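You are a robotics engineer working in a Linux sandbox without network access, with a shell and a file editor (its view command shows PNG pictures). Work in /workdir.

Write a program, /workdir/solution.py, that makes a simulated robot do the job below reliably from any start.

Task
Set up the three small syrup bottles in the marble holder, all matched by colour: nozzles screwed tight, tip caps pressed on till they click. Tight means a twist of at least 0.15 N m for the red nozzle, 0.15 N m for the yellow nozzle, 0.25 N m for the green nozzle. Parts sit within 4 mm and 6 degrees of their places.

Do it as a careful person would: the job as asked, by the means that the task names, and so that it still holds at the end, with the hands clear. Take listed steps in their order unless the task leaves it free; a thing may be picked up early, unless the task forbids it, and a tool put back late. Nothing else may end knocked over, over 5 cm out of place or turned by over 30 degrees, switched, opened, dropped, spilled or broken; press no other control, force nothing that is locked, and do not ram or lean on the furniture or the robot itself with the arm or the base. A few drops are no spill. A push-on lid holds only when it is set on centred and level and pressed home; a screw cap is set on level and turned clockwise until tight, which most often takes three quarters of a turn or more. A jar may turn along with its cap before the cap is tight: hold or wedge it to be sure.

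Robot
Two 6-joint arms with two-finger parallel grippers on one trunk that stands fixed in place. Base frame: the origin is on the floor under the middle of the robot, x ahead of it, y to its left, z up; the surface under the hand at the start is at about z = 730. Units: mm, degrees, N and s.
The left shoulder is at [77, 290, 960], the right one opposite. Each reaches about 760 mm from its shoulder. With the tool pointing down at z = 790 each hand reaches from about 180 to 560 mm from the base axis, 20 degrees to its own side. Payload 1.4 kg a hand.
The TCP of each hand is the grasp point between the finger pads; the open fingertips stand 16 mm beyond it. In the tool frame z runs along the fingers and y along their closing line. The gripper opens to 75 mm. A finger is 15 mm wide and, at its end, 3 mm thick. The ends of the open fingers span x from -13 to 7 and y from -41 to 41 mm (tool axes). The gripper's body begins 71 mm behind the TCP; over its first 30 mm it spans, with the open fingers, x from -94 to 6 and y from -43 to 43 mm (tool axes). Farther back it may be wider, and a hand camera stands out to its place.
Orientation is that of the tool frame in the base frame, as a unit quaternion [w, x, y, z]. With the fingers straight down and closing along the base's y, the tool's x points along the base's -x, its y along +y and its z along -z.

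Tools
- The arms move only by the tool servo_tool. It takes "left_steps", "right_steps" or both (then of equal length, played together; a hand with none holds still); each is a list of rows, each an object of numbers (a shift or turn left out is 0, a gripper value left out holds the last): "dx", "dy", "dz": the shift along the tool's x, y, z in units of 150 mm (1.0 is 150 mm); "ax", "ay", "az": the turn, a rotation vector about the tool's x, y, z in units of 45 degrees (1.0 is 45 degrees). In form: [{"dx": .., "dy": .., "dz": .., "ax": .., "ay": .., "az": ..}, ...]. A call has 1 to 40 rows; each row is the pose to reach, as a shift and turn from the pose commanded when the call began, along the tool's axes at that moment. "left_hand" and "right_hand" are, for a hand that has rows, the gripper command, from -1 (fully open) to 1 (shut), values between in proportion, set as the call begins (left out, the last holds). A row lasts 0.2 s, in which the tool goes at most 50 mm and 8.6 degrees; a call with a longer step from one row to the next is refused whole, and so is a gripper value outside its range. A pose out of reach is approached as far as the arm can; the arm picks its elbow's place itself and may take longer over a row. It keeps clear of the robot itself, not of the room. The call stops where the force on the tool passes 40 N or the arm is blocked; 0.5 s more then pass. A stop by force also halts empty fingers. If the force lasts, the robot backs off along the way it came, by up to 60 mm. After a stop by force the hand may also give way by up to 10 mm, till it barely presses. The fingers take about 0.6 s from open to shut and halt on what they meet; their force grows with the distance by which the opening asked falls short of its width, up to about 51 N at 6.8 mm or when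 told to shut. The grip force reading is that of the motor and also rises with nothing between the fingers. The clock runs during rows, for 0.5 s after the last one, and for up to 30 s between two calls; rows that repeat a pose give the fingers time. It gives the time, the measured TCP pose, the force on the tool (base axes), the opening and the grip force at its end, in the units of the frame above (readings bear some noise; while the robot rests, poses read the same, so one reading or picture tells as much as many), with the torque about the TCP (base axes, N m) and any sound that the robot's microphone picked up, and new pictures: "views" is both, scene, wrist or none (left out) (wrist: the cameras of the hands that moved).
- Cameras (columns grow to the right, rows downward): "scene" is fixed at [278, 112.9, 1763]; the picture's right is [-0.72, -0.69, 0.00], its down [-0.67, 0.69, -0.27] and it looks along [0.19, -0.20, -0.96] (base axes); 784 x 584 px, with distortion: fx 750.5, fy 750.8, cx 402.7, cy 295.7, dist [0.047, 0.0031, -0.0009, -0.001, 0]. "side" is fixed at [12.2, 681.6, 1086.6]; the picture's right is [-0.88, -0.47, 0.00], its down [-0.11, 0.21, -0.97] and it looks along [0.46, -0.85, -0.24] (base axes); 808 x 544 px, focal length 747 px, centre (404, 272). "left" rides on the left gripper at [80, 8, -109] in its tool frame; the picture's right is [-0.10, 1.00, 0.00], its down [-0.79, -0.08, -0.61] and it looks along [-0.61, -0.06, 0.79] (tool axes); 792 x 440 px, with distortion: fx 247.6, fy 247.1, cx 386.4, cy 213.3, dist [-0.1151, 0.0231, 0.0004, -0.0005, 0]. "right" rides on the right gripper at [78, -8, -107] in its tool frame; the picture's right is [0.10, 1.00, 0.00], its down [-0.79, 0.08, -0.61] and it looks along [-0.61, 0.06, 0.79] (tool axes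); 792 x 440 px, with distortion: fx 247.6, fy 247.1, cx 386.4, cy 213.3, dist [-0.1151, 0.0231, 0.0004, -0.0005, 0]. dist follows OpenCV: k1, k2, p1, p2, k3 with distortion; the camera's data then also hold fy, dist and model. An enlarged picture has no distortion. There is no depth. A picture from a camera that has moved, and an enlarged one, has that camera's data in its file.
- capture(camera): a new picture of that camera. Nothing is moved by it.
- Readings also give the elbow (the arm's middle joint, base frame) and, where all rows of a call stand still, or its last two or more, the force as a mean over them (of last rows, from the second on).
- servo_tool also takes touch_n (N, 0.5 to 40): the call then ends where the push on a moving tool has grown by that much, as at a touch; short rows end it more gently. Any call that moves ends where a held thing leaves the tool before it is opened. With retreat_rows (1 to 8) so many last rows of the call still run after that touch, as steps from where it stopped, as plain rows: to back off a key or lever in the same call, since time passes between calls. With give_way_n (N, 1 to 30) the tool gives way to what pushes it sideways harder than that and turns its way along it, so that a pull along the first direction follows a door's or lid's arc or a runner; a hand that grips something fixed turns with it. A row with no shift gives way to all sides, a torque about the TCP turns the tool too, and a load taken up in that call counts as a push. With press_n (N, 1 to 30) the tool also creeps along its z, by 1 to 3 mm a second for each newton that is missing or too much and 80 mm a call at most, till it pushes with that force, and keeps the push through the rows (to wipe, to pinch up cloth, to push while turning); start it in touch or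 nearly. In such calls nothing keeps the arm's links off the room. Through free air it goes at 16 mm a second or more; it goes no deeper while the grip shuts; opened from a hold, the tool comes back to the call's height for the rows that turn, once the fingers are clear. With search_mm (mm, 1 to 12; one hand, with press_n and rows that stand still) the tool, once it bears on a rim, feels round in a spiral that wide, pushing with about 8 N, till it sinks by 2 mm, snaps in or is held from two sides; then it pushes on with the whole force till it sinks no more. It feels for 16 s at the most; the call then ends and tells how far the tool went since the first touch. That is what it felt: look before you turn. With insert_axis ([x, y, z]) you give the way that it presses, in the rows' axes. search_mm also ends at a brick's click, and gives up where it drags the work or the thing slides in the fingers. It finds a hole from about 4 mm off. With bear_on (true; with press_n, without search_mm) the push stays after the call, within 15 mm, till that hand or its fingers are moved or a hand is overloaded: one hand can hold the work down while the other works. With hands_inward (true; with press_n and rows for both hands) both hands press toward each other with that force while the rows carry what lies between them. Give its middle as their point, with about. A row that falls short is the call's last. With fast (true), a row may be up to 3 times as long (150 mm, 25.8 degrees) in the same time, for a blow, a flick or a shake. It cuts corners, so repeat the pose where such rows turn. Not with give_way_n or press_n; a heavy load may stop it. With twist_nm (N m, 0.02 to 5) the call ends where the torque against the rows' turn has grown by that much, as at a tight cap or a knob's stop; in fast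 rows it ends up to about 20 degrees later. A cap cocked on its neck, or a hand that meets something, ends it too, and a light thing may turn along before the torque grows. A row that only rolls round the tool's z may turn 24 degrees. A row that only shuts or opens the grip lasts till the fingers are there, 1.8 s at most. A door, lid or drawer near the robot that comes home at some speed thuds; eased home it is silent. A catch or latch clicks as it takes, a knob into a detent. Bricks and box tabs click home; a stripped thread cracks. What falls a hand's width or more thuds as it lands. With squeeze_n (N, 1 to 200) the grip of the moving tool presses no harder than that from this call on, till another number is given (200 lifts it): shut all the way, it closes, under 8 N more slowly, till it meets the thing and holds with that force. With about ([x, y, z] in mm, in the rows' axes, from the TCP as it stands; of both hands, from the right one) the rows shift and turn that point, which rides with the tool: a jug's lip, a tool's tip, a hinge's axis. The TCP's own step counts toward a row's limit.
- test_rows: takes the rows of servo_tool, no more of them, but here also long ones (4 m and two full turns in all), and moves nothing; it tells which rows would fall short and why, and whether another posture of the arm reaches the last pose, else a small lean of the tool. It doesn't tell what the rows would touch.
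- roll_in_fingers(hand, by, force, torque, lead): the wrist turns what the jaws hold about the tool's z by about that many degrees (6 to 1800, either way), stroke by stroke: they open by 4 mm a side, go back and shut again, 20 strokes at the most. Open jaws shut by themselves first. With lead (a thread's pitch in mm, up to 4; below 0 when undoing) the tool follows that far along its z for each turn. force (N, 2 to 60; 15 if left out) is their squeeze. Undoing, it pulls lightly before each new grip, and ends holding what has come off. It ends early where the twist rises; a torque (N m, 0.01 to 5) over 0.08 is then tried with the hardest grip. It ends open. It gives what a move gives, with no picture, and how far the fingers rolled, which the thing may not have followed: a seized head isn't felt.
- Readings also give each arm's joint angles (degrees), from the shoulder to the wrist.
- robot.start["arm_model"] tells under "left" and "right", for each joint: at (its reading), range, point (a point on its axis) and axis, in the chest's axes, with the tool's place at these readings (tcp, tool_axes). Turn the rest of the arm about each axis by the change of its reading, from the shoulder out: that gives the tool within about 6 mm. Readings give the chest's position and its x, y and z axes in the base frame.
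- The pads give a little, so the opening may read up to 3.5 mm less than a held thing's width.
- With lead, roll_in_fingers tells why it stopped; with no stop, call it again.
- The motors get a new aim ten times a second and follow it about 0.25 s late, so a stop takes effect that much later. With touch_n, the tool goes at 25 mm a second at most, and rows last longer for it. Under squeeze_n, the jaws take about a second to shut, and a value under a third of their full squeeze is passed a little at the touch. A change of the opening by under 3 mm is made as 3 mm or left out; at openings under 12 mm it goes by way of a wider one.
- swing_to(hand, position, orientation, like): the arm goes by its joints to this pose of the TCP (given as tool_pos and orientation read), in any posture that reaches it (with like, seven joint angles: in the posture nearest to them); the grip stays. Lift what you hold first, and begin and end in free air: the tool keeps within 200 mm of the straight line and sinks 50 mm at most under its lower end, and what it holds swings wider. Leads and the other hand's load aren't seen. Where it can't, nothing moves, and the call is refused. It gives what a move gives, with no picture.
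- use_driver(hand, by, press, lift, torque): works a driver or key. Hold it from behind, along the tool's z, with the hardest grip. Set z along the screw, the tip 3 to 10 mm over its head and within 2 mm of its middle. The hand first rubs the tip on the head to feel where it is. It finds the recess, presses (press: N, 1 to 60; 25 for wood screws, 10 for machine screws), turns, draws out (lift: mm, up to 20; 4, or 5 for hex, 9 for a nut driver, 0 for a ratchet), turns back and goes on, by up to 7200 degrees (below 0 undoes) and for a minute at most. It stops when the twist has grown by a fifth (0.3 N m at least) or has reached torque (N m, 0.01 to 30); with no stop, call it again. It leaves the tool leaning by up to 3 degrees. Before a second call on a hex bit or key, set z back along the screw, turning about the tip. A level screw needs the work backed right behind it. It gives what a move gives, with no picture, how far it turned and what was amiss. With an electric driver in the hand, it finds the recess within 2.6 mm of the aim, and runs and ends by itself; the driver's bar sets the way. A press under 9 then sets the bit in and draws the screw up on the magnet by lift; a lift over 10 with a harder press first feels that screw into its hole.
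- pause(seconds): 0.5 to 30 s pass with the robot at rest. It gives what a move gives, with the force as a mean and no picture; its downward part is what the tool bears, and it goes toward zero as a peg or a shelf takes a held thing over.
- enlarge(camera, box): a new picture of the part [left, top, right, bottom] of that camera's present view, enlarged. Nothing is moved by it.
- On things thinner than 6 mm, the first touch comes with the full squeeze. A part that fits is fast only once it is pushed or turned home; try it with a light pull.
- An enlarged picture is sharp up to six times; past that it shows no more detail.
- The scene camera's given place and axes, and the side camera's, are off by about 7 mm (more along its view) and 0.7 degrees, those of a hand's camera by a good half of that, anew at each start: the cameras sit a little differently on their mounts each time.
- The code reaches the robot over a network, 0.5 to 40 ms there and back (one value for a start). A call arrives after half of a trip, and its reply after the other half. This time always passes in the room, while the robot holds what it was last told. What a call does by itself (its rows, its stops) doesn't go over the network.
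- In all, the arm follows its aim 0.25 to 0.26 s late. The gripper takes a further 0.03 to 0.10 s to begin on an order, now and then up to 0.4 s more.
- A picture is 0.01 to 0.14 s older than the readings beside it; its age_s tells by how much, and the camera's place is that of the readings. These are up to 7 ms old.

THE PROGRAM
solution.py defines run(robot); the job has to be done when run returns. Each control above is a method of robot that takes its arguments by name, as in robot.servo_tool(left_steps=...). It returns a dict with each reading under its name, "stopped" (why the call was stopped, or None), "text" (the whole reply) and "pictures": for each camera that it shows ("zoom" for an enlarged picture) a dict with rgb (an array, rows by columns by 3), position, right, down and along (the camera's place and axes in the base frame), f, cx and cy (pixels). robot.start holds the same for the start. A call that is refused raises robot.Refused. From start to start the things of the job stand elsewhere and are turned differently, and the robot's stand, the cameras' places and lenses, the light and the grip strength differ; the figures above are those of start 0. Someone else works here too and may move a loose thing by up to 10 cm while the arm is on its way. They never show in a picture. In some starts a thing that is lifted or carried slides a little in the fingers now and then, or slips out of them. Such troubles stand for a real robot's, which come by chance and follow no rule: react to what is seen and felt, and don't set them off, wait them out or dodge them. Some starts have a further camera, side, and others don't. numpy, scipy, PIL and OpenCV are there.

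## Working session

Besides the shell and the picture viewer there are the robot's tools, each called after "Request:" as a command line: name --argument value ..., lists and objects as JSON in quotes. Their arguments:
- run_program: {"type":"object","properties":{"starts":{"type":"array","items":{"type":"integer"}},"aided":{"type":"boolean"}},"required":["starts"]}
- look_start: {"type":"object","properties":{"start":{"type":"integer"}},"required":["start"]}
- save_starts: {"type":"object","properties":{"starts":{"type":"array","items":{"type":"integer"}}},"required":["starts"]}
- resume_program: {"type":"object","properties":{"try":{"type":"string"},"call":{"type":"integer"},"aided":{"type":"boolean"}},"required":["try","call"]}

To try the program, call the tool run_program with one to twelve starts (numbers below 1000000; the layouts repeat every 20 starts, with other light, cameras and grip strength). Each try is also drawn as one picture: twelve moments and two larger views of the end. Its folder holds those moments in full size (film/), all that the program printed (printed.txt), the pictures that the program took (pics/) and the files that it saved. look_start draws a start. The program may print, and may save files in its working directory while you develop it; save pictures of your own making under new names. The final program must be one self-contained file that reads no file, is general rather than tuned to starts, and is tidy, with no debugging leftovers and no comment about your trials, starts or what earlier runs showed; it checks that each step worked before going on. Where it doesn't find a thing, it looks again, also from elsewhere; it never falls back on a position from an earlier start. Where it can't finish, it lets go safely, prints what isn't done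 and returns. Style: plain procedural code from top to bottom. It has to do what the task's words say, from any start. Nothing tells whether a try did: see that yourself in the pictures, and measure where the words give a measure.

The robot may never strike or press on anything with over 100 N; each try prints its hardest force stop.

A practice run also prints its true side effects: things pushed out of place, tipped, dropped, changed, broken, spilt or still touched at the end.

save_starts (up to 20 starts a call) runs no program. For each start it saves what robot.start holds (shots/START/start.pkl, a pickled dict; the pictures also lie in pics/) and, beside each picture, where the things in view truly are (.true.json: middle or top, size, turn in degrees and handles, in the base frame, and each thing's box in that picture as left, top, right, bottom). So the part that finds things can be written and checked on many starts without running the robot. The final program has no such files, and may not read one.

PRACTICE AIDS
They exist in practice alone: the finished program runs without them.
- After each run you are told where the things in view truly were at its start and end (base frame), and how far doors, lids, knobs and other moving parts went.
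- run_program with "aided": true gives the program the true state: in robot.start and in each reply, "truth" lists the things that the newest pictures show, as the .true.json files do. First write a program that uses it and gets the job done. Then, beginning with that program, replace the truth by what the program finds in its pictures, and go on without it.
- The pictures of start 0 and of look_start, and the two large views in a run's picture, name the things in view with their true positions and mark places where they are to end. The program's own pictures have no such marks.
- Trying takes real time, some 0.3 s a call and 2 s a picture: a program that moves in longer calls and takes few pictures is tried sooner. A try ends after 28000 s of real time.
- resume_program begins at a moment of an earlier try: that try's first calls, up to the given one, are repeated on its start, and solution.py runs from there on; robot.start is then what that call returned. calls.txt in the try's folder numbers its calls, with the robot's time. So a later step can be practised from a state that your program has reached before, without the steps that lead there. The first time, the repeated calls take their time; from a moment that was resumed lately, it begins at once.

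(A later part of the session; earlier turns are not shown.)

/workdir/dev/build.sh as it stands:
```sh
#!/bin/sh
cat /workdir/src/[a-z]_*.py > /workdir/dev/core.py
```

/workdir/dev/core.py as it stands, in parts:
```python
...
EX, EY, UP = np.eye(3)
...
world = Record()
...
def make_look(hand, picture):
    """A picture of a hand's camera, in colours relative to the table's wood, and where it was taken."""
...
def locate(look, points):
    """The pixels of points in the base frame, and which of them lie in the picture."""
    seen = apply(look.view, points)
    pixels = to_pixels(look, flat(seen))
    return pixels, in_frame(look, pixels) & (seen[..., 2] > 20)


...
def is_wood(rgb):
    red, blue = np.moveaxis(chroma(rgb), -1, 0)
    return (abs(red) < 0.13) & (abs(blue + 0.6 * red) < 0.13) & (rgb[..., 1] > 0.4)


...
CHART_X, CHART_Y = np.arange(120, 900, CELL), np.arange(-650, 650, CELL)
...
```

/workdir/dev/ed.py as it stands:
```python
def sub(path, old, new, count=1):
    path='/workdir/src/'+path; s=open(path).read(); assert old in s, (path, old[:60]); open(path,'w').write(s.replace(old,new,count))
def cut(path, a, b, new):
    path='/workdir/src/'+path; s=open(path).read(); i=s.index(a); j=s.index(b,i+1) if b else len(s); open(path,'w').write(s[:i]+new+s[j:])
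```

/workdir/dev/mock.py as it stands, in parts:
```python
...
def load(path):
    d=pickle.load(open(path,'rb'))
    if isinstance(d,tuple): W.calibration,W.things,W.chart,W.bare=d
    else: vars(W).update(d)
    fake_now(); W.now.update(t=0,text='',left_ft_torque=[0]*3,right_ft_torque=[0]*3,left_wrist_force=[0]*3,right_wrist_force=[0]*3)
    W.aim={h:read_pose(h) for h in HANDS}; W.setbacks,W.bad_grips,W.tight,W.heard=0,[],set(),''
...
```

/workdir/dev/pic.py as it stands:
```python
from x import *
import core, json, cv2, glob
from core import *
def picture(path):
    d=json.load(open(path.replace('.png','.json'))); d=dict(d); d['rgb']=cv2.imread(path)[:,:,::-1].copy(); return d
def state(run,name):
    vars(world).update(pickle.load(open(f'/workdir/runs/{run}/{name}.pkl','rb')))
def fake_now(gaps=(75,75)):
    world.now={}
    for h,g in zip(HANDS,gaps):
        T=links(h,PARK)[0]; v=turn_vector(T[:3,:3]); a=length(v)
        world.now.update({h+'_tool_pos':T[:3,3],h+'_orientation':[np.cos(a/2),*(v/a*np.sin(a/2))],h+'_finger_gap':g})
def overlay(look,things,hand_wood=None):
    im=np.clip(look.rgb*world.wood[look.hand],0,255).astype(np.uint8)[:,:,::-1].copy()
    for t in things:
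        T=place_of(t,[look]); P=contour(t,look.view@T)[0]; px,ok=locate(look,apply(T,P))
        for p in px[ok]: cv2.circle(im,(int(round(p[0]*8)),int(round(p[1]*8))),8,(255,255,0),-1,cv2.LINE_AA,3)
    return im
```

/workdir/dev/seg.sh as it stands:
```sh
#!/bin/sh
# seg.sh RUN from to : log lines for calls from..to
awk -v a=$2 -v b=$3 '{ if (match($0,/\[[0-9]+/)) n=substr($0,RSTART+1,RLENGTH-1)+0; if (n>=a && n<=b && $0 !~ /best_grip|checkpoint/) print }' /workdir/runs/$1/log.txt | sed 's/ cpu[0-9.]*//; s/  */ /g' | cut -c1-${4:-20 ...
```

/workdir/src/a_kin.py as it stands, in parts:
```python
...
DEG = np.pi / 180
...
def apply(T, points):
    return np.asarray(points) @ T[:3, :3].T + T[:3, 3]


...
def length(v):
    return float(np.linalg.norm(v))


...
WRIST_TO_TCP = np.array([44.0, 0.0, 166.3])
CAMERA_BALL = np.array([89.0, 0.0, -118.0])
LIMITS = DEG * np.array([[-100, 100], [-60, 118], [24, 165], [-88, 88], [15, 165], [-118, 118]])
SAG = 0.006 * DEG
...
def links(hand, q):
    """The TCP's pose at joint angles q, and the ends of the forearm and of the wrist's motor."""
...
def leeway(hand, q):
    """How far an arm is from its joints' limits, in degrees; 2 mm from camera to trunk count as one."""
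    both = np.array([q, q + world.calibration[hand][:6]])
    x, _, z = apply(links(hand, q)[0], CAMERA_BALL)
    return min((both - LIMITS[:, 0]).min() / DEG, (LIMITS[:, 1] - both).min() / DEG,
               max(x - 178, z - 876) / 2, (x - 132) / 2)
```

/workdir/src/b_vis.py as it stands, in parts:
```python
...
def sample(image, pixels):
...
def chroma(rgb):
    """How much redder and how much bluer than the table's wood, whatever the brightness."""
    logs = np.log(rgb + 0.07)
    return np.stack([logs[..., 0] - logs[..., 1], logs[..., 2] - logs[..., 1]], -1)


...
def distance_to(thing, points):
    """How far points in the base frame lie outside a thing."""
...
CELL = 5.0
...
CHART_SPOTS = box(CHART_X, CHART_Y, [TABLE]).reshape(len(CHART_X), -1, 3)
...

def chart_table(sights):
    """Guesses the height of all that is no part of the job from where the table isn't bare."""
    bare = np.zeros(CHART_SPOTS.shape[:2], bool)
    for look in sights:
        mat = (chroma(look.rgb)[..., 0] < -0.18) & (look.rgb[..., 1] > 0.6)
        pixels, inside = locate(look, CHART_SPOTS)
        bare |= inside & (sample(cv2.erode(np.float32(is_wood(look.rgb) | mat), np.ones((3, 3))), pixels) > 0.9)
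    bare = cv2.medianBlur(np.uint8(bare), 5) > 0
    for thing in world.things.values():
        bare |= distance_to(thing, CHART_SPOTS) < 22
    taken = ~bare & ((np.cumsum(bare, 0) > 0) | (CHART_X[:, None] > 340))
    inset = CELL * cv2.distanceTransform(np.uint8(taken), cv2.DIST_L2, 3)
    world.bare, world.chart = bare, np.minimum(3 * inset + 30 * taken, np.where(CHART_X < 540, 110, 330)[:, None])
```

```bash
cd /workdir && sh dev/seg.sh 026_start0 700 783 200 | grep -v "step \|stroke" | tail -22; sh dev/seg.sh 026_start0 440 452 200; sh dev/seg.sh 026_start4 885 910 230; sh dev/seg.sh 026_start8 451 465 230; sh dev/seg.sh 026_start1 556 570 230; sh dev/seg.sh 026_start4 1275 1310 230
```

```text
 [702-703 t1256] travel left [286.4 447.7 962.8] -> None 
 [704-705 t1269] travel right [331.1 2.1 822.8] -> None 
 [706-707 t1269] look_closely right ['yellow nozzle'] -> ok yellow nozzle fit 0.99/74 [361.6 -17. 842. ] | yN [361, -16, 860] y-91 t0
 [714-715 t1282] travel left [362. -17.9 883.5] -> None 
 [715-716 t1282] look_closely left ['yellow nozzle'] -> ok yellow nozzle fit 0.90/50 [362.9 -17.7 841.9] | yN [362, -15, 860] y-92 t0
 [717-718 t1283] look_closely left ['yellow nozzle'] -> ok yellow nozzle fit 0.91/55 [362.2 -17.7 842.1] | yN [362, -15, 860] y-92 t0
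 [723-724 t1293] look_closely left ['yellow nozzle'] -> ok yellow nozzle fit 0.95/56 [365.2 -16.9 841.7] | yN [363, -16, 860] y-140 t1
 [730-731 t1303] look_closely left ['yellow nozzle'] -> ok yellow nozzle fit 0.96/56 [365.7 -16.8 841.8] | yN [363, -15, 859] y170 t0
 [736-737 t1311] look_closely left ['yellow nozzle'] -> ok yellow nozzle fit 0.81/54 [365.3 -16.3 841.2] | yN [363, -14, 859] y122 t0
 [742-743 t1321] look_closely left ['yellow nozzle'] -> ok yellow nozzle fit 0.88/52 [365.1 -15.6 840.3] | yN [363, -14, 859] y72 t0
 [748-749 t1329] look_closely left ['yellow nozzle'] -> ok yellow nozzle fit 0.90/50 [365.4 -16. 840.3] | yN [363, -14, 858] y23 t0
 [756-757 t1339] look_closely left ['yellow nozzle'] -> ok yellow nozzle fit 0.91/54 [365.5 -16. 839.4] | yN [364, -14, 858] y-27 t0
 [764-765 t1350] look_closely left ['yellow nozzle'] -> ok yellow nozzle fit 0.91/54 [365.4 -15.8 839. ] | yN [363, -14, 857] y-76 t0
 [767] servo_tool {'twist_nm': 0.15} stopped: stopped in row 7 (left hand): the torque grew by the amount asked; the commanded pose is now the measured one
 [778-779 t1372] travel left [286.4 447.7 962.8] -> None 
 ![782] right hand out of reach, approached as far as the arm can: row 3 (row 3: the arm would meet the robot's body; short by 7.0 mm and 0.0 degrees)
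 [783-784 t1380] travel right [ 533.6 -163.4 787.4] -> None 
 [782-791 t1389] take yellow cap [365.5 -17.2 873.6] True -> True 
[782-795 t1398] press_cap_on yellow nozzle yellow bottle yellow cap -> RAISED 
Setback: the yellow nozzle isn't seen where it should be
 *[440] step 0.27 q7 99 red nozzle [301.1 -98.6 839.7] tilt 0.1 F [-1.1 -0.1 -0.4] Mz 0.26 gap 37.7 rB [300, -96, 790] y-65 t1 rN [301, -95, 857] y139 t1
 *[441] step 0.46 q7 98 red nozzle [301.7 -99.2 839.8] tilt 0.4 F [-1.3 1.2 -0.5] Mz 0.49 gap 37.7 rB [300, -96, 790] y-66 t1 rN [301, -96, 857] y138 t1
 *[442] step 0.45 q7 96 red nozzle [ 301.3 -100.1 840. ] tilt 0.3 F [-1.1 0.8 -0.1] Mz 0.47 gap 37.7 rB [300, -97, 790] y-68 t1 rN [301, -96, 857] y136 t1
 *[443] step 0.48 q7 93 red nozzle [ 301.7 -100.4 839.9] tilt 0.3 F [-2.1 0. 0.5] Mz 0.46 gap 37.7 rB [300, -97, 790] y-71 t1 rN [302, -97, 857] y133 t1
 [446-447 t842] travel left [286.4 447.7 962.8] -> None 
 [450-450 t845] take red cap [ 301.7 -100.4 873.6] True -> False 
[450-450 t845] press_cap_on red nozzle red bottle red cap -> RAISED 
Setback: the red cap can't be taken the right way round
[450-456 t860] back_out -> None 
 [893-893 t1544] seek [10] yellow nozzle -> True 
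 [893-893 t1544] seek [10] green bottle -> True 
 [894-895 t1554] travel left [430.6 117.8 889.1] -> None 
 [896-897 t1554] look_closely left ['red nozzle'] -> ok red nozzle fit 0.98/55 [466.6 117.9 835.4] | rN [477, 121, 857] y143 t0
 [893-903 t1560] take red nozzle [604.7 -19.2 845.6] True -> True 
 [903-904 t1567] travel left [600. -18.5 904.3] -> None 
 [905-905 t1567] seek [1] yellow nozzle -> True 
 [905-906 t1567] look_closely left ['red nozzle', 'red bottle', 'holder'] -> RAISED red nozzle fit 0.68/25 [604. -16.5 887.7] red bottle fit 0.85/72 [602. -15.6 780.1] holder fit 0.34/58 [628.9 50.8 729.7] | rN [615, -14, 906] y13
[893-906 t1567] seat_bottle red nozzle red bottle red cap -> RAISED 
Setback: the holder isn't seen where it should be
 [908-909 t1573] travel left [461.8 118.6 862.1] -> None 
[906-917 t1585] back_out -> None 
 [451-452 t682] travel right [ 269.7 -454.6 960.7] -> None 
 [453-454 t690] travel left [277.4 100.6 901.4] -> None 
 [455-456 t690] look_closely left ['yellow nozzle'] -> ok yellow nozzle fit 0.98/53 [294. 103.5 836.2] | yN [307, 107, 857] y140 t0
 [451-460 t693] take yellow nozzle [466.3 -35.7 844.9] True -> True 
 [460-461 t701] travel left [464.9 -35.7 903.6] -> None 
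 [462-462 t701] seek [1] holder -> False 
 [462-462 t701] seek [1] green bottle -> True 
 [462-462 t701] seek [1] green cap -> True 
 [462-463 t701] look_closely left ['yellow nozzle', 'yellow bottle', 'holder'] -> RAISED yellow nozzle fit 0.96/24 [466.1 -34.2 884.3] yellow bottle fit 0.78/72 [464.4 -33.4 776.7] holder fit 0.36/45 [466.3 -35.7 729.3] | yN [477,
[451-463 t701] seat_bottle yellow nozzle yellow bottle yellow cap -> RAISED 
Setback: the holder isn't seen where it should be
 [465-466 t709] travel left [292.6 103.5 862.8] -> None 
[463-474 t721] back_out -> None 
 [557-559 t841] travel right [364.6 17.8 900.9] -> None 
 [560-561 t841] look_closely right ['yellow nozzle'] -> ok yellow nozzle fit 1.00/48 [385.3 7.1 838.4] | yN [388, 2, 857] y-101 t0
 [556-565 t845] take yellow nozzle [548.6 -46.9 845. ] True -> True 
 [565-566 t853] travel right [544.1 -43.5 903.6] -> None 
 [567-568 t853] look_closely right ['yellow nozzle', 'yellow bottle', 'holder'] -> RAISED yellow nozzle fit 1.00/30 [548.3 -45.2 883.1] yellow bottle fit 0.00/0 [546.3 -45. 775.5] holder fit 0.81/52 [548.6 -46.9 729.4] | yN [549, 
[556-568 t853] seat_bottle yellow nozzle yellow bottle yellow cap -> RAISED 
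Setback: the yellow bottle isn't seen where it should be
 [570-571 t860] travel right [380.8 10.6 865.1] -> None 
[568-578 t873] back_out -> None 
 ![1275] heard: snap
 *[1275] press lag 89 q7 21 green cap [384.2 0.4 865.3] tilt 1.8 F [-1.2 -1.9 15.1] Mz -0.05 gap 12.8 gN [392, 3, 857] y129 t2 gC [393, 4, 874] y-168 t6
 *[1276] press lag 93 q7 22 green cap [384.1 1.3 865.4] tilt 1.7 F [-1. -2.1 16.5] Mz 0.07 gap 12.8 gN [392, 4, 857] y129 t2 gC [394, 4, 874] y-169 t6
 [1279-1280 t2128] travel right [ 277. -454.4 963.1] -> None 
 [1281-1282 t2133] travel left [618.7 72.1 898.3] -> None 
 [1283-1283 t2133] seek [1] yellow nozzle -> True 
 [1284-1285 t2136] travel left [608.7 79.4 899.8] -> None 
 [1286-1287 t2136] look_closely left ['yellow nozzle'] -> ok yellow nozzle fit 0.98/54 [630.4 54.4 846.3] | yN [636, 54, 865] y115 t0
 [1279-1293 t2142] take yellow nozzle [629.5 52.6 845.9] True -> True 
 [1293-1294 t2149] travel left [624.7 55.3 902.7] -> None 
 [1295-1296 t2149] look_closely left ['yellow nozzle', 'yellow bottle', 'holder'] -> ok yellow nozzle fit 0.77/26 [625.4 53.3 887.9] yellow bottle fit 0.83/72 [625.7 52.6 780.3] holder fit 0.53/58 [630.5 54.1 730.5] | yN [633, 53,
 [1296-1299 t2151] line_up yellow nozzle -107.6 [630.5 54.1 768.5] -> None err [ 1.8 -0.2 -0.3]
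 *[1299] over well q7 -5 yellow bottle [628.7 54.4 768.8] tilt 0.9 F [ 7.1 -3.5 -0.6] Mz 0.02 gap 38.1 yB [635, 55, 825] y163 t2 yN [637, 53, 892] y138 t2
 *[1300] in well q7 -5 yellow bottle [630.7 54.2 751.1] tilt 0.6 F [ 2.5 -1.1 -1.8] Mz 0.02 gap 38.1 yB [637, 54, 808] y163 t2 yN [639, 53, 875] y138 t2
 *[1301] on floor q7 -5 yellow bottle [631.5 53.5 740.2] tilt 0.2 F [-6.9 2.3 -0.3] Mz 0.01 gap 38.1 yB [638, 54, 799] y163 t2 yN [640, 53, 866] y138 t2
 [1304-1305 t2157] look_closely left ['yellow nozzle'] -> ok yellow nozzle fit 0.98/53 [629.3 54.2 847.2] | yN [636, 54, 865] y138 t0
[1279-1305 t2157] seat_bottle yellow nozzle yellow bottle yellow cap -> None 
 [1306-1307 t2165] travel left [344. -3.5 889.7] -> None 
 [1308-1309 t2165] look_closely left ['green nozzle'] -> ok green nozzle fit 0.94/53 [379.8 -0.8 837.2] | gN [389, 2, 857] y129 t0
 [1305-1315 t2171] take green nozzle [654.3 124.2 846.2] True -> True 
[1305-1331 t2189] seat_bottle green nozzle green bottle green cap -> None 
```

```bash
cd /workdir && sh dev/seg.sh 026_start8 92 104 230; ls runs/026_start8 | tr '\n' ' '; ls shots | tr '\n' ' '; python - <<'E'
import json
for t in json.load(open('/workdir/shots/8/pics/000_scene.true.json')) if False else []: pass
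E
ls shots/8 shots/8/pics; ls dev/*.pkl | tr '\n' ' '
```

```text
 [93-95 t203] travel left [300.7 137.3 822.8] -> None 
 [96-97 t203] look_closely left ['red nozzle'] -> ok red nozzle fit 0.97/76 [298.8 101.4 838.2] | rN [311, 103, 860] y-131 t0
 ![102] the left forearm leant on something, up to 4 N
 [92-103 t208] steady red nozzle red cap -> left cost 20 head 90 arc 5 z 78 
 [104-105 t215] travel right [299.8 101.2 879.7] -> None 
[92-183 t310] tighten red nozzle red bottle red cap -> None 
c1.pkl c10.pkl c11.pkl c12.pkl c13.pkl c14.pkl c15.pkl c16.pkl c17.pkl c18.pkl c19.pkl c2.pkl c20.pkl c3.pkl c4.pkl c5.pkl c6.pkl c7.pkl c8.pkl c9.pkl calls.txt film film.png log.txt pics printed.txt solution.py 0 1 10 11 12 13 14 15 16 17 18 19 2 3 4 5 6 7 8 9 shots/8:
pics
start.pkl

shots/8/pics:
000_left.json
000_left.png
000_left.true.json
000_right.json
000_right.png
000_right.true.json
000_scene.json
000_scene.png
000_scene.true.json
000_side.json
000_side.png
000_side.true.json
dev/body2.pkl dev/cal0.pkl dev/cal1.pkl dev/cal12.pkl dev/cal13.pkl dev/cal17.pkl dev/cal18.pkl dev/cal2.pkl dev/cal3.pkl dev/cal4.pkl dev/cal5.pkl dev/cal6.pkl dev/cal7.pkl dev/cams.pkl dev/cams2.pkl dev/w0.pkl dev/w1.pkl dev/w12.pkl dev/w13.pkl dev/w17.pkl dev/w18.pkl dev/w2.pkl dev/w3.pkl dev/w4.pkl dev/w5.pkl dev/w6.pkl dev/w7.pkl 
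```

```bash
cd /workdir && python - <<'E'
import json,glob,collections,cv2,numpy as np
for k in range(20):
    T={}
    for f in glob.glob(f'shots/{k}/pics/*.true.json'):
        d=json.load(open(f)); d=d if isinstance(d,list) else d.get('things',d)
        for t in d: T[t['name']]=t
    if k==8: print(T['red tip cap'])
    print(k,'; '.join('%s %s %s'%(n[:16],[int(v) for v in (t.get('centre') or t.get('top'))[:2]],[int(v) for v in t['size']]) for n,t in T.items() if not any(w in n for w in('syrup','nozzle','tip cap'))))
a=[cv2.imread('shots/8/pics/000_scene.png'),cv2.imread('shots/8/pics/000_side.png')]
cv2.imwrite('dev/v.png',np.hstack([cv2.resize(x,(int(x.shape[1]*540/x.shape[0]),540)) for x in a]))
E
```

```text
0 infuser basket [324, -485] [58, 58, 54]; little teapot [367, -580] [121, 60, 82]; little cup [377, -405] [56, 56, 50]; little teapot li [427, -485] [58, 58, 32]; timer pillar [384, 385] [15, 14, 90]; thumb nut [312, 395] [27, 27, 16]
1 little cup [377, -455] [56, 56, 50]; timer pillar [384, 335] [15, 14, 90]; thumb nut [312, 345] [27, 27, 16]; infuser basket [324, -535] [58, 58, 54]; little teapot li [427, -535] [58, 58, 32]; peg board [384, 370] [120, 50, 34]
2 timer pillar [384, 335] [15, 14, 90]; thumb nut [312, 345] [27, 27, 16]; peg board [384, 370] [120, 50, 34]; little cup [377, -455] [56, 56, 50]
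3 little teapot [417, -530] [121, 60, 82]; infuser basket [374, -435] [58, 58, 54]; little teapot li [477, -435] [58, 58, 32]; little cup [427, -355] [56, 56, 50]; timer pillar [434, 435] [15, 14, 90]
4 timer pillar [434, 505] [15, 14, 90]; thumb nut [362, 520] [27, 27, 16]; little cup [427, -355] [56, 56, 50]; peg board [434, 470] [120, 50, 34]
5 little cup [427, -455] [56, 56, 50]; timer pillar [434, 405] [15, 14, 90]; thumb nut [362, 345] [27, 27, 16]; infuser basket [374, -535] [58, 58, 54]; peg board [434, 370] [120, 50, 34]
6 timer pillar [384, 385] [15, 14, 90]; thumb nut [312, 395] [27, 27, 16]; peg board [384, 420] [120, 50, 34]; timer base [452, 620] [160, 54, 126]
7 timer pillar [434, 505] [15, 14, 90]; thumb nut [362, 520] [27, 27, 16]; peg board [434, 470] [120, 50, 34]; little cup [427, -355] [56, 56, 50]
{'name': 'red tip cap', 'centre': [402.0, -319.0, 737.0], 'size': [14.0, 14.0, 20.0], 'yaw': -21.0, 'tilt': 90, 'foot_top_z': [730.0, 744.0], 'box': [65, 212, 79, 222]}
8 timer pillar [384, 285] [15, 14, 90]; thumb nut [312, 295] [27, 27, 16]; peg board [384, 320] [120, 50, 34]; timer base [452, 520] [160, 54, 126]
9 little cup [427, -405] [56, 56, 50]; timer pillar [434, 385] [15, 14, 90]; infuser basket [374, -485] [58, 58, 54]; thumb nut [362, 395] [27, 27, 16]; little teapot li [477, -485] [58, 58, 32]; peg board [434, 420] [120, 50, 34]Traceback (most recent call last):
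  File "<stdin>", line 8, in <module>
  File "<stdin>", line 8, in <genexpr>
KeyError: 'size'
```

View /workdir/dev/v.png

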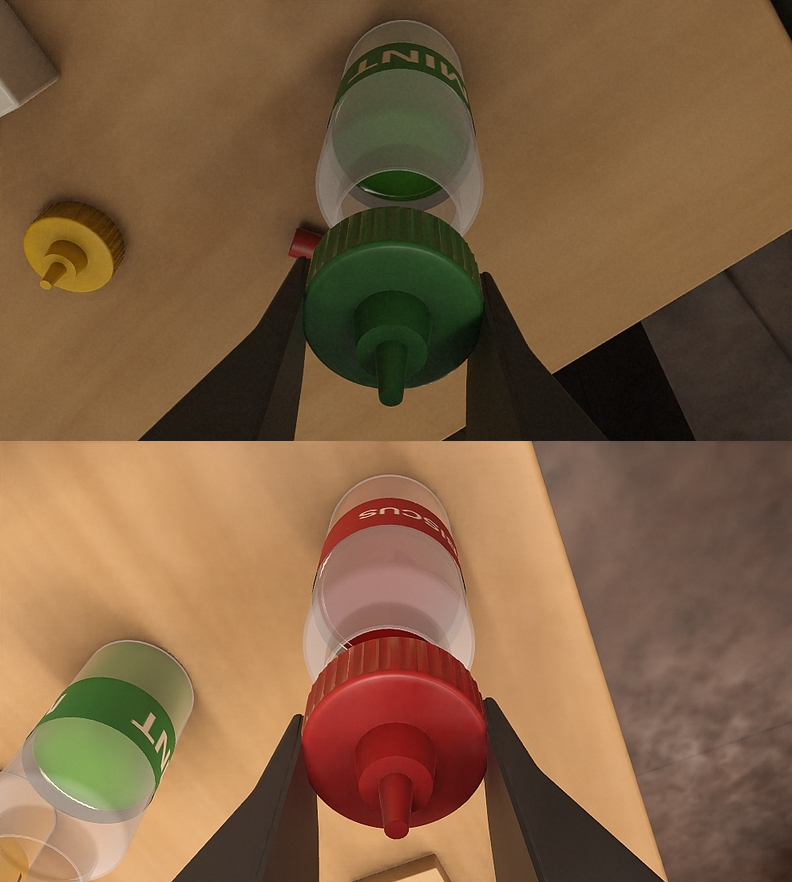

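```bash
cd /workdir && python - <<'E'
import json,glob,collections,cv2,numpy as np
for k in range(20):
    T={}
    for f in glob.glob(f'shots/{k}/pics/*.true.json'):
        d=json.load(open(f)); d=d if isinstance(d,list) else d.get('things',d)
        for t in d: T[t['name']]=t
    if k>9: print(k,'; '.join('%s %s'%(n[:16],[int(v) for v in t['centre'][:2]]) for n,t in T.items() if 'centre' in t and not any(w in n for w in('syrup','nozzle','tip cap'))))
a=[cv2.imread('shots/8/pics/000_scene.png'),cv2.imread('shots/8/pics/000_side.png')]
cv2.imwrite('dev/v.png',np.hstack([cv2.resize(x,(int(x.shape[1]*540/x.shape[0]),540)) for x in a]))
E
cd dev; timeout 60 python - <<'E'
from pic import *
state('026_start8','c1')
i=np.searchsorted(CHART_X,[280,480]); j=np.searchsorted(CHART_Y,[240,400])
print('     ',CHART_Y[j[0]:j[1]:2].astype(int))
for x,row in zip(CHART_X[i[0]:i[1]:2],world.chart[i[0]:i[1]:2,j[0]:j[1]:2]): print(int(x),' ',' '.join('%3d'%v for v in row))
E
```

```text
10 little teapot [317, -530]; infuser basket [274, -435]; little cup [327, -355]; little teapot li [377, -435]; napkin [502, -504]; timer pillar [334, 435]
11 timer pillar [284, 455]; little cup [277, -405]; peg board [284, 420]; thumb nut [212, 470]
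12 infuser basket [324, -435]; little cup [377, -355]; little teapot [367, -530]; little teapot li [427, -435]; timer pillar [384, 435]; thumb nut [312, 445]
13 little cup [427, -455]; timer pillar [434, 405]; thumb nut [362, 345]; infuser basket [374, -535]; peg board [434, 370]
14 little teapot [267, -480]; infuser basket [224, -385]; little teapot li [327, -385]; little cup [277, -305]; napkin [453, -454]; timer pillar [284, 485]
15 timer pillar [384, 505]; little cup [377, -355]; thumb nut [312, 445]; peg board [384, 470]; infuser basket [324, -435]
16 infuser basket [324, -485]; little cup [377, -405]; little teapot [367, -580]; little teapot li [427, -485]; timer pillar [384, 385]; thumb nut [312, 395]
17 infuser basket [324, -435]; timer pillar [384, 435]; little teapot [367, -530]; little cup [377, -355]; little teapot li [427, -435]; thumb nut [312, 445]
18 little cup [377, -305]; timer pillar [384, 555]; thumb nut [312, 495]; infuser basket [324, -385]; peg board [384, 520]
19 timer pillar [434, 505]; thumb nut [362, 520]; little cup [427, -355]; peg board [434, 470]
      [240 250 260 270 280 290 300 310 320 330 340 350 360 370 380 390]
280     0   0   0   0   0   0   0   0   0   0   0   0   0   0   0   0
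290     0   0   0   0   0   0   0   0   0   0   0   0   0  44   0   0
300     0   0   0   0   0  44  44   0   0   0   0   0  50  64  50   0
310     0   0   0   0   0   0   0   0   0   0   0   0   0  44  44   0
320     0   0   0   0   0   0   0   0   0   0   0   0   0   0   0   0
330     0   0   0   0   0   0   0   0   0   0   0   0   0   0   0   0
340     0   0   0   0   0   0   0   0   0   0   0   0   0   0   0   0
350     0   0   0   0   0   0   0   0   0   0   0   0   0   0   0   0
360     0   0   0   0   0   0   0   0   0   0   0   0   0   0   0   0
370     0   0   0   0   0   0   0   0   0   0   0   0   0   0   0   0
380     0   0   0   0   0   0   0   0   0   0   0   0   0   0   0   0
390     0   0   0   0   0   0   0   0   0   0   0   0   0   0   0   0
400     0   0   0   0   0   0   0   0   0   0   0   0   0   0   0   0
410     0   0   0   0   0   0   0   0   0   0   0   0   0   0   0   0
420     0   0   0   0   0   0   0   0   0   0   0   0   0   0   0   0
430     0   0   0   0   0   0   0   0   0   0   0   0   0   0   0   0
440     0   0   0   0   0   0   0   0   0   0   0   0   0   0   0   0
450     0   0   0   0   0   0   0   0   0   0   0   0   0   0   0   0
460     0   0   0   0   0   0   0   0   0   0   0   0   0   0   0   0
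470     0   0   0   0   0   0   0   0   0   0   0   0   0   0   0   0
```

View /workdir/dev/v.png

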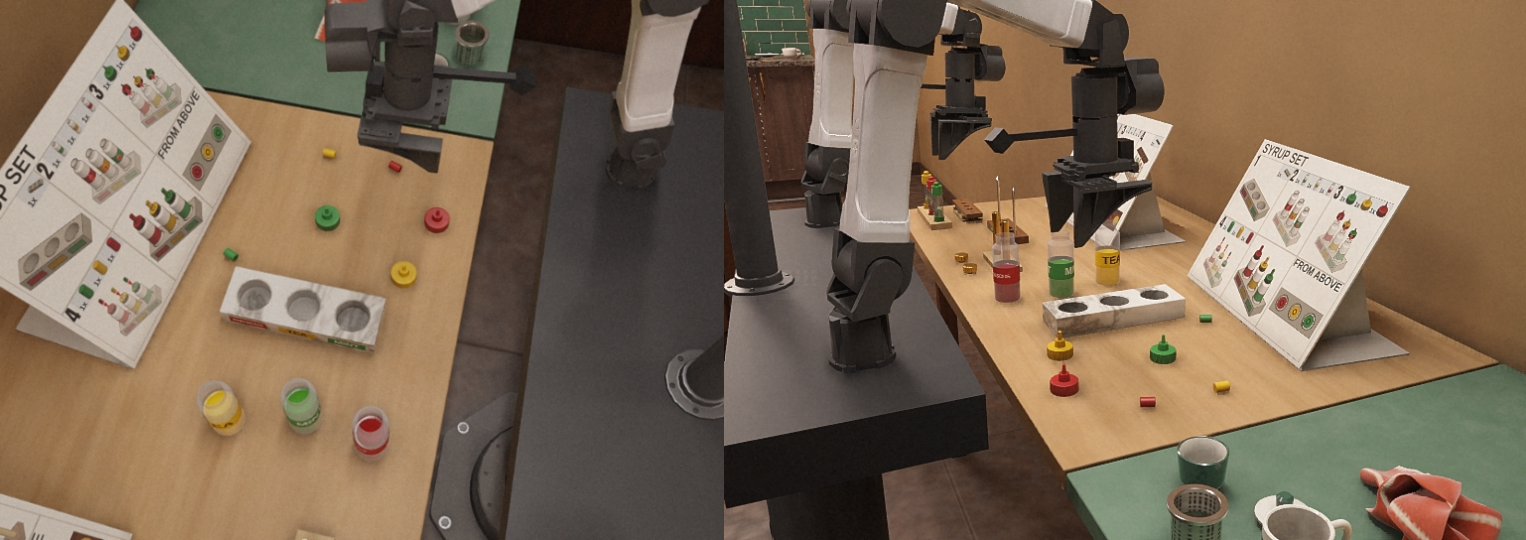

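```bash
cd /workdir && python - <<'E'
import json,glob,collections,cv2,numpy as np
for k in (8,):
    S=set()
    for f in glob.glob(f'shots/{k}/pics/*.true.json'):
        d=json.load(open(f)); d=d if isinstance(d,list) else d.get('things',d)
        for t in d: S.add(str((t['name'],t.get('centre'),t.get('size'),t.get('foot_top_z'))))
    print('\n'.join(sorted(S)))
for k in range(20):
    P=[];O=[]
    for f in glob.glob(f'shots/{k}/pics/*.true.json'):
        d=json.load(open(f)); d=d if isinstance(d,list) else d.get('things',d)
        for t in d:
            if 'centre' in t: (P if any(w in t['name'] for w in('syrup bottle','syrup holder','nozzle','tip cap')) else O).append(t['centre'][:2]+[t['name']])
    ys=[p[1] for p in P]; xs=[p[0] for p in P]
    print(k,'parts x',min(xs),max(xs),'y',min(ys),max(ys),'left kit',min([o[1] for o in O if o[1]>0 and 'pillar' in o[2]] or [0]),'right',max([o[1] for o in O if o[1]<0] or [0]))
E
```

```text
('green nozzle', [487.0, -200.0, 749.0], [39.0, 39.0, 39.0], [730.0, 769.0])
('green tip cap', [616.0, -105.0, 737.0], [14.0, 14.0, 20.0], [730.0, 744.0])
('peg board', [384.0, 320.0, 747.0], [120.0, 50.0, 34.0], [730.0, 764.0])
('red nozzle', [317.0, -233.0, 749.0], [39.0, 39.0, 39.0], [730.0, 769.0])
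('red tip cap', [402.0, -319.0, 737.0], [14.0, 14.0, 20.0], [730.0, 744.0])
('small hibiscus syrup bottle', [341.0, 130.0, 790.0], [47.0, 47.0, 120.0], [730.0, 850.0])
('small mint syrup bottle', [439.0, 115.0, 790.0], [47.0, 47.0, 120.0], [730.0, 850.0])
('small tea syrup bottle', [542.0, 140.0, 790.0], [47.0, 47.0, 120.0], [730.0, 850.0])
('syrup holder', [480.0, -36.0, 748.0], [230.0, 76.0, 36.0], [730.0, 766.0])
('thumb nut', [312.0, 295.0, 738.0], [27.0, 27.0, 16.0], [730.0, 746.0])
('thumb nut', [312.0, 370.0, 738.0], [27.0, 27.0, 16.0], [730.0, 746.0])
('timer base', [452.0, 520.0, 793.0], [160.0, 54.0, 126.0], [730.0, 856.0])
('timer pillar', [384.0, 285.0, 787.0], [15.0, 14.0, 90.0], [742.0, 832.0])
('timer pillar', [384.0, 355.0, 787.0], [15.0, 14.0, 90.0], [742.0, 832.0])
('yellow nozzle', [349.0, -128.0, 749.0], [39.0, 39.0, 39.0], [730.0, 769.0])
('yellow tip cap', [514.0, -322.0, 737.0], [14.0, 14.0, 20.0], [730.0, 744.0])
0 parts x 331.0 576.0 y -260.0 265.0 left kit 385.0 right -405.0
1 parts x 315.0 553.0 y -317.0 238.0 left kit 335.0 right -455.0
2 parts x 312.0 636.0 y -287.0 290.0 left kit 335.0 right -455.0
3 parts x 392.0 732.0 y -172.0 271.0 left kit 435.0 right -355.0
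4 parts x 364.0 731.0 y -186.0 357.0 left kit 435.0 right -355.0
5 parts x 431.0 685.0 y -313.0 260.0 left kit 335.0 right -455.0
6 parts x 316.0 591.0 y -231.0 365.0 left kit 385.0 right 0
7 parts x 362.0 681.0 y -198.0 343.0 left kit 435.0 right -355.0
8 parts x 317.0 616.0 y -322.0 140.0 left kit 285.0 right 0
9 parts x 369.0 672.0 y -210.0 268.0 left kit 385.0 right -405.0
10 parts x 267.0 515.0 y -212.0 228.0 left kit 435.0 right -355.0
11 parts x 213.0 509.0 y -230.0 222.0 left kit 385.0 right -405.0
12 parts x 389.0 625.0 y -100.0 423.0 left kit 435.0 right -355.0
13 parts x 361.0 646.0 y -341.0 235.0 left kit 335.0 right -455.0
14 parts x 212.0 503.0 y -143.0 424.0 left kit 485.0 right -305.0
15 parts x 318.0 637.0 y -193.0 370.0 left kit 435.0 right -355.0
16 parts x 320.0 570.0 y -218.0 397.0 left kit 385.0 right -405.0
17 parts x 306.0 674.0 y -185.0 418.0 left kit 435.0 right -355.0
18 parts x 357.0 611.0 y -138.0 304.0 left kit 485.0 right -305.0
19 parts x 339.0 571.0 y -212.0 363.0 left kit 435.0 right -355.0
```

```bash
cd /workdir/dev && cat > t26.py <<'E'
from pic import *
run=sys.argv[1]
state(run,'c1'); fake_now((0,0))
P=sorted(glob.glob(f'/workdir/runs/{run}/pics/0[0-3]?_*t.png'))[2:12]
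sights=[make_look(p.split('_')[-1][:-4],picture(p)) for p in P]
ims=[]
for look in sights[:6]:
    im=np.clip(look.rgb*world.wood[look.hand],0,255).astype(np.uint8)[:,:,::-1].copy()
    px,ok=locate(look,np.array([[384,285,780.]]))
    print(px,ok,look.eye[:3,3])
    if ok[0]:
        x,y=px[0].astype(int); im2=np.where(is_wood(look.rgb)[...,None],im,(255,0,0)).astype(np.uint8)
        c=[cv2.resize(cv2.getRectSubPix(a,(150,150),(float(x),float(y))),(375,375)) for a in (im,im2)]
        ims.append(np.vstack(c))
cv2.imwrite('v.png',np.hstack(ims))
E
timeout 60 python t26.py 026_start8
```

```text
[[357.95  77.33]] [ True] [331.51 394.78 984.35]
[[258.05 110.65]] [ True] [ 374.91  129.54 1046.12]
[[614.92 146.01]] [ True] [ 171.48   42.41 1042.81]
[[508.29 157.39]] [ True] [ 208.14  -11.12 1013.43]
[[357.21 320.45]] [ True] [ 301.46  173.81 1045.23]
[[562.51 258.15]] [ True] [ 320.71 -403.08  984.34]
```

View /workdir/dev/v.png

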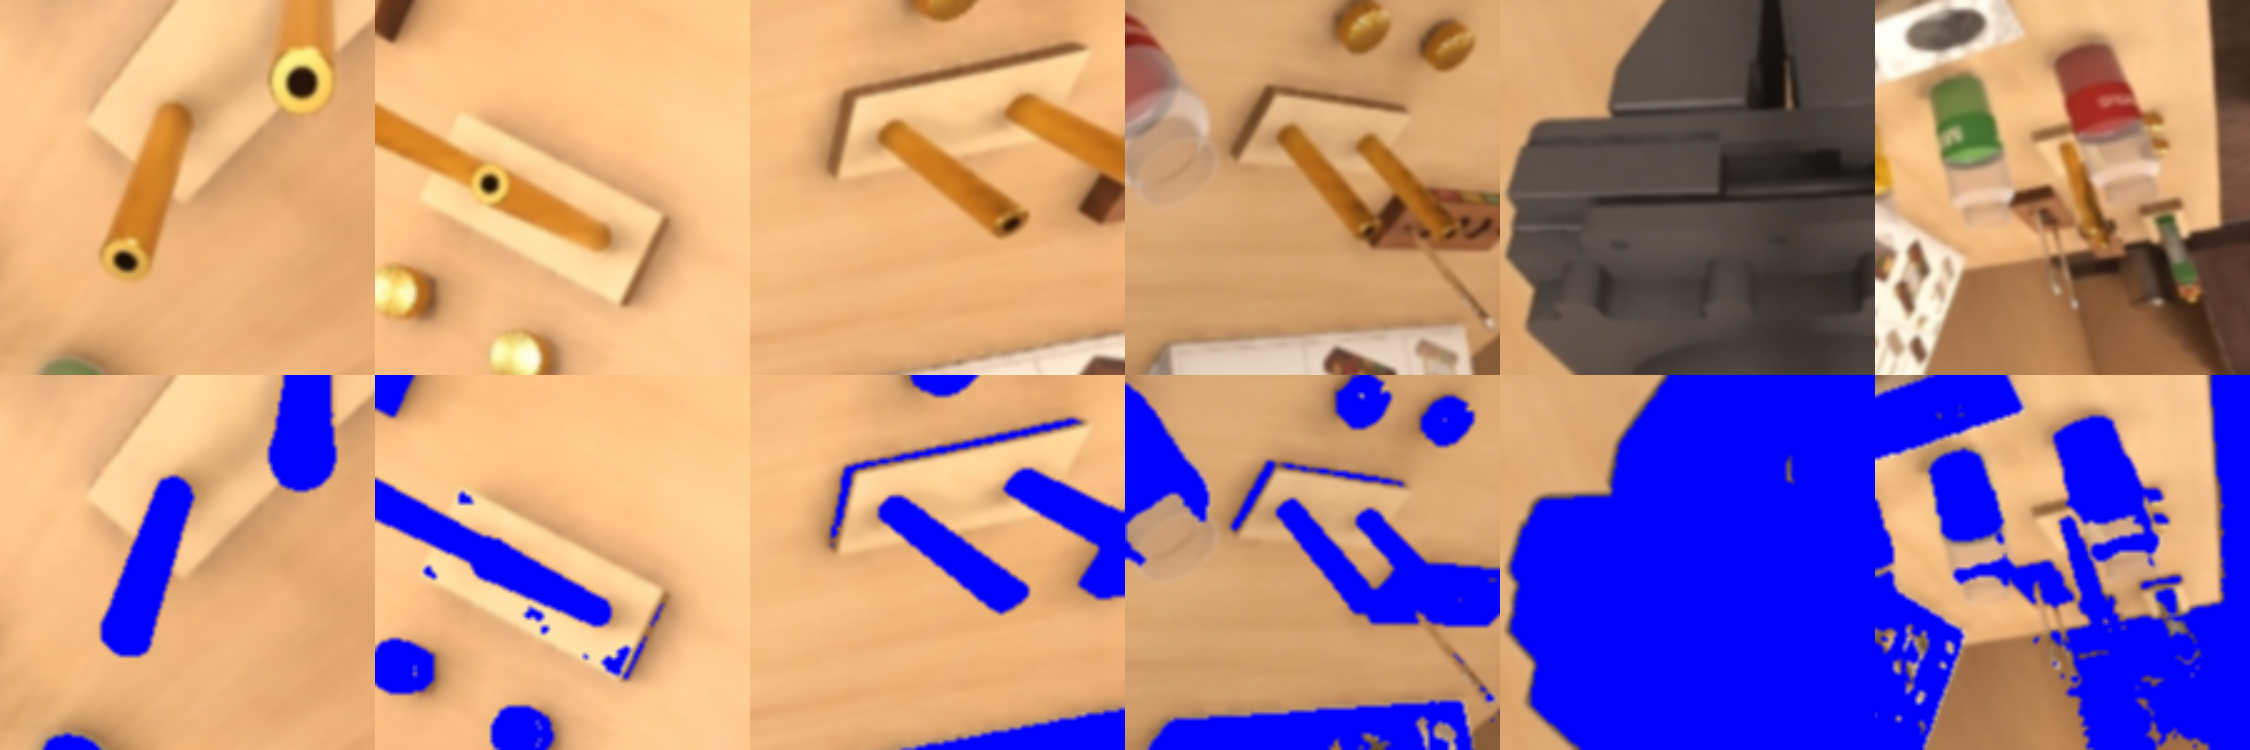

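```bash
cd /workdir/dev && python - <<'E'
from ed import *
cut('b_vis.py','def chart_table',None,'''def chart_table(sights):
    """Guesses the height of all that is no part of the job from where the bare table can't be seen."""
    layers = np.array([CHART_SPOTS + UP * height for height in (0, 45, 85)])
    clear = np.zeros(layers.shape[:3], bool)
    for look, (k, layer) in product(sights, enumerate(layers)):
        mat = (chroma(look.rgb)[..., 0] < -0.18) & (look.rgb[..., 1] > 0.6)
        pixels, inside = locate(look, layer)
        clear[k] |= inside & (sample(cv2.erode(np.float32(is_wood(look.rgb) | mat), np.ones((3, 3))), pixels) > 0.9)
    parts = np.any([distance_to(thing, CHART_SPOTS) < 22 for thing in world.things.values()], 0)
    bare = (cv2.medianBlur(np.uint8(clear[0]), 5) > 0) | parts
    taken = ~bare & ((np.cumsum(bare, 0) > 0) | (CHART_X[:, None] > 340))
    inset = CELL * cv2.distanceTransform(np.uint8(taken), cv2.DIST_L2, 3)
    posts = cv2.dilate(np.uint8(~clear[1] & ~clear[2] & bare & ~parts & (np.cumsum(bare, 0) > 8)), np.ones((7, 7))) > 0
    heights = np.maximum(3 * inset + 30 * taken, 110 * posts)
    world.bare, world.chart = bare & ~posts, np.minimum(heights, np.where(CHART_X < 540, 110, 330)[:, None])


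''')
E
sh build.sh; cat > t27.py <<'E'
from pic import *
ims=[]
for run in ('026_start0','026_start1','026_start4','026_start8'):
    state(run,'c1'); fake_now((0,0))
    P=sorted(glob.glob(f'/workdir/runs/{run}/pics/0[0-3]?_*t.png'))[2:12]
    sights=[make_look(p.split('_')[-1][:-4],picture(p)) for p in P]
    t=time.time(); chart_table(sights); print(time.time()-t)
    im=cv2.applyColorMap(np.uint8(np.clip(world.chart*1.5,0,255)),cv2.COLORMAP_JET)
    for th in world.things.values(): im[distance_to(th,CHART_SPOTS+5*UP)<1]=255
    ims.append(cv2.resize(im[::-1,::-1],None,fx=2.5,fy=2.5,interpolation=cv2.INTER_NEAREST))
cv2.imwrite('v.png',np.vstack([np.hstack(ims[:2]),np.hstack(ims[2:])]))
E
timeout 100 python t27.py
```

```text
0.930103063583374
0.5849964618682861
1.3023746013641357
1.120387315750122
```

View /workdir/dev/v.png

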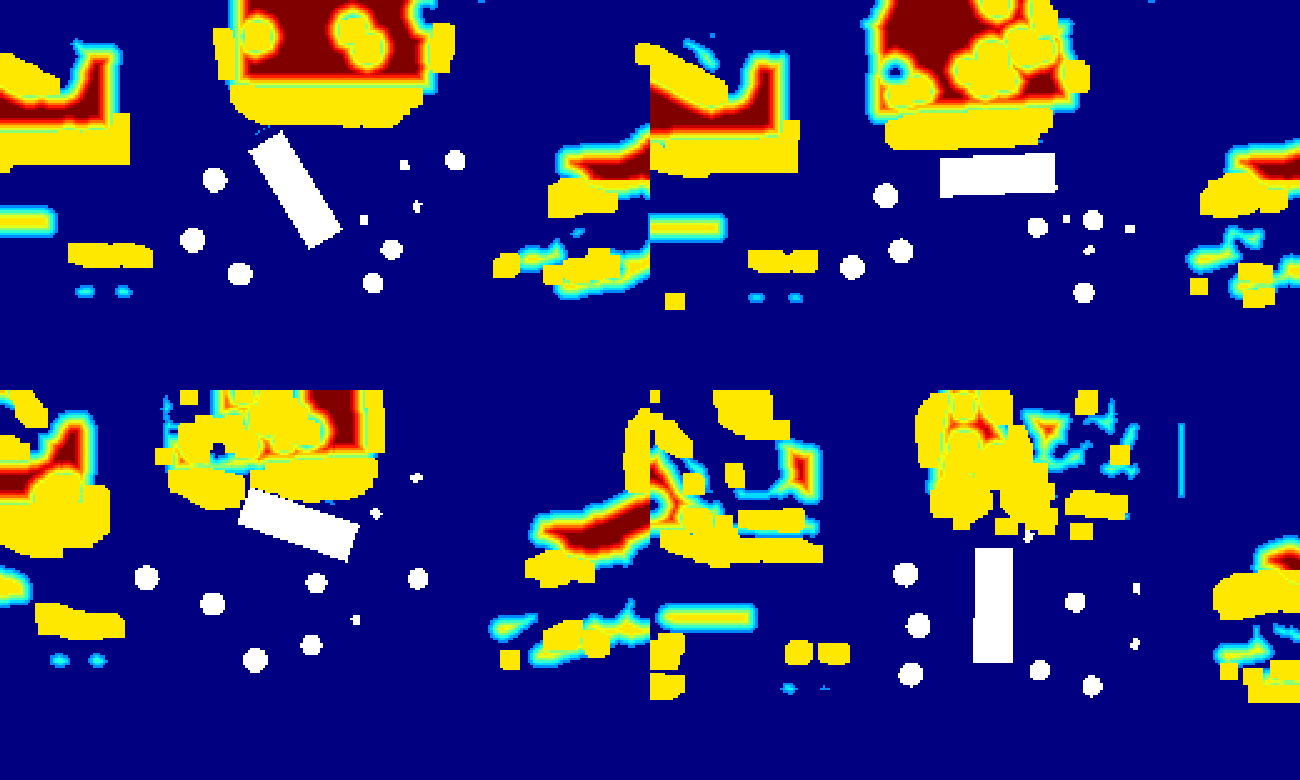

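```bash
cd /workdir/dev && python - <<'E'
from ed import *
sub('b_vis.py','''    posts = cv2.dilate(np.uint8(~clear[1] & ~clear[2] & bare & ~parts & (np.cumsum(bare, 0) > 8)), np.ones((7, 7))) > 0
''','''    amid_table = bare & ~parts & (np.cumsum(bare, 0) > 8) & np.roll(clear[1] & clear[2], -8, 0)
    posts = cv2.dilate(np.uint8(~clear[1] & ~clear[2] & amid_table), np.ones((7, 7))) > 0
''')
sub('a_kin.py','''    """How far an arm is from its joints' limits, in degrees; 2 mm from camera to trunk count as one."""
    both = np.array([q, q + world.calibration[hand][:6]])
    x, _, z = apply(links(hand, q)[0], CAMERA_BALL)
    return min((both - LIMITS[:, 0]).min() / DEG, (LIMITS[:, 1] - both).min() / DEG,
               max(x - 178, z - 876) / 2, (x - 132) / 2)''','''    """How far an arm is from its joints' limits, in degrees; 2 mm from the hand to the trunk count as one."""
    both = np.array([q, q + world.calibration[hand][:6]])
    (x, _, z), body = apply(links(hand, q)[0], [CAMERA_BALL, GRIPPER_BALL])
    return min((both - LIMITS[:, 0]).min() / DEG, (LIMITS[:, 1] - both).min() / DEG,
               max(x - 178, z - 876) / 2, (x - 132) / 2, (length(np.maximum(body - TRUNK_EDGE, 0)[::2]) - 94) / 2)''')
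sub('a_kin.py','''CAMERA_BALL = np.array([89.0, 0.0, -118.0])
''','''CAMERA_BALL, GRIPPER_BALL = np.array([89.0, 0.0, -118.0]), np.array([-50.0, 0.0, -90.0])
TRUNK_EDGE = np.array([154.0, 0.0, 842.0])
''')
E
sh build.sh; timeout 100 python t27.py; sed -n 335,356p ../src/b_vis.py
```

```text
1.0811028480529785
0.5329716205596924
0.5665860176086426
0.8882358074188232
    span = max(reach * scale, 2.5)
    step = max(0.6, span / 14)
    width = max(2, round(max(2.0, 0.45 * scale) / step))
    half = int(span / step) + width + 1
    offsets = np.arange(-half, half + 1) * step / f
    pixels = to_pixels(look, xy[:, None] + offsets[:, None] * normal[:, None])
    shown = (seen[:, 2] > 25) & (np.hypot(*xy.T) < 1.9) & in_frame(look, pixels).all(1)
    shown &= ~is_hidden(pieces, xy, 0.02)
    points, xy, normal, rgb = points[shown], xy[shown], normal[shown], sample(look.rgb, pixels[shown])
    rows, spots = np.arange(len(xy)), np.arange(width + 1, 2 * half - width)
    sums = np.c_[np.zeros(len(xy)), np.cumsum(likeness(rgb, thing), 1)]
    inner = (sums[:, spots] - sums[:, spots - width]) / width
    drop = inner - (sums[:, spots + width + 1] - sums[:, spots + 1]) / width
    best = (drop * (1 - 0.4 * ((spots - half) * step / span) ** 2)).argmax(1)
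    found = (drop[rows, best] > 0.07) & (best > 0) & (best < len(spots) - 1)
    if thing.kind != "holder":
        found &= inner[rows, best] > 0.12
    across = rgb[rows[:, None], spots[best][:, None] + np.arange(-width - 1, width + 2)]
    contrast = across[:, :1] - across[:, -1:]
    share = ((across - across[:, -1:]) * contrast).sum(2) / ((contrast ** 2).sum(2) + 1e-9)
    edge = offsets[spots[best]] + ((np.clip(share, 0, 1).sum(1) - width - 1.5) * step + EDGE_INSET) / f
    return Record(points=points[found], normal=normal[found], shown=len(xy), scale=scale,
```

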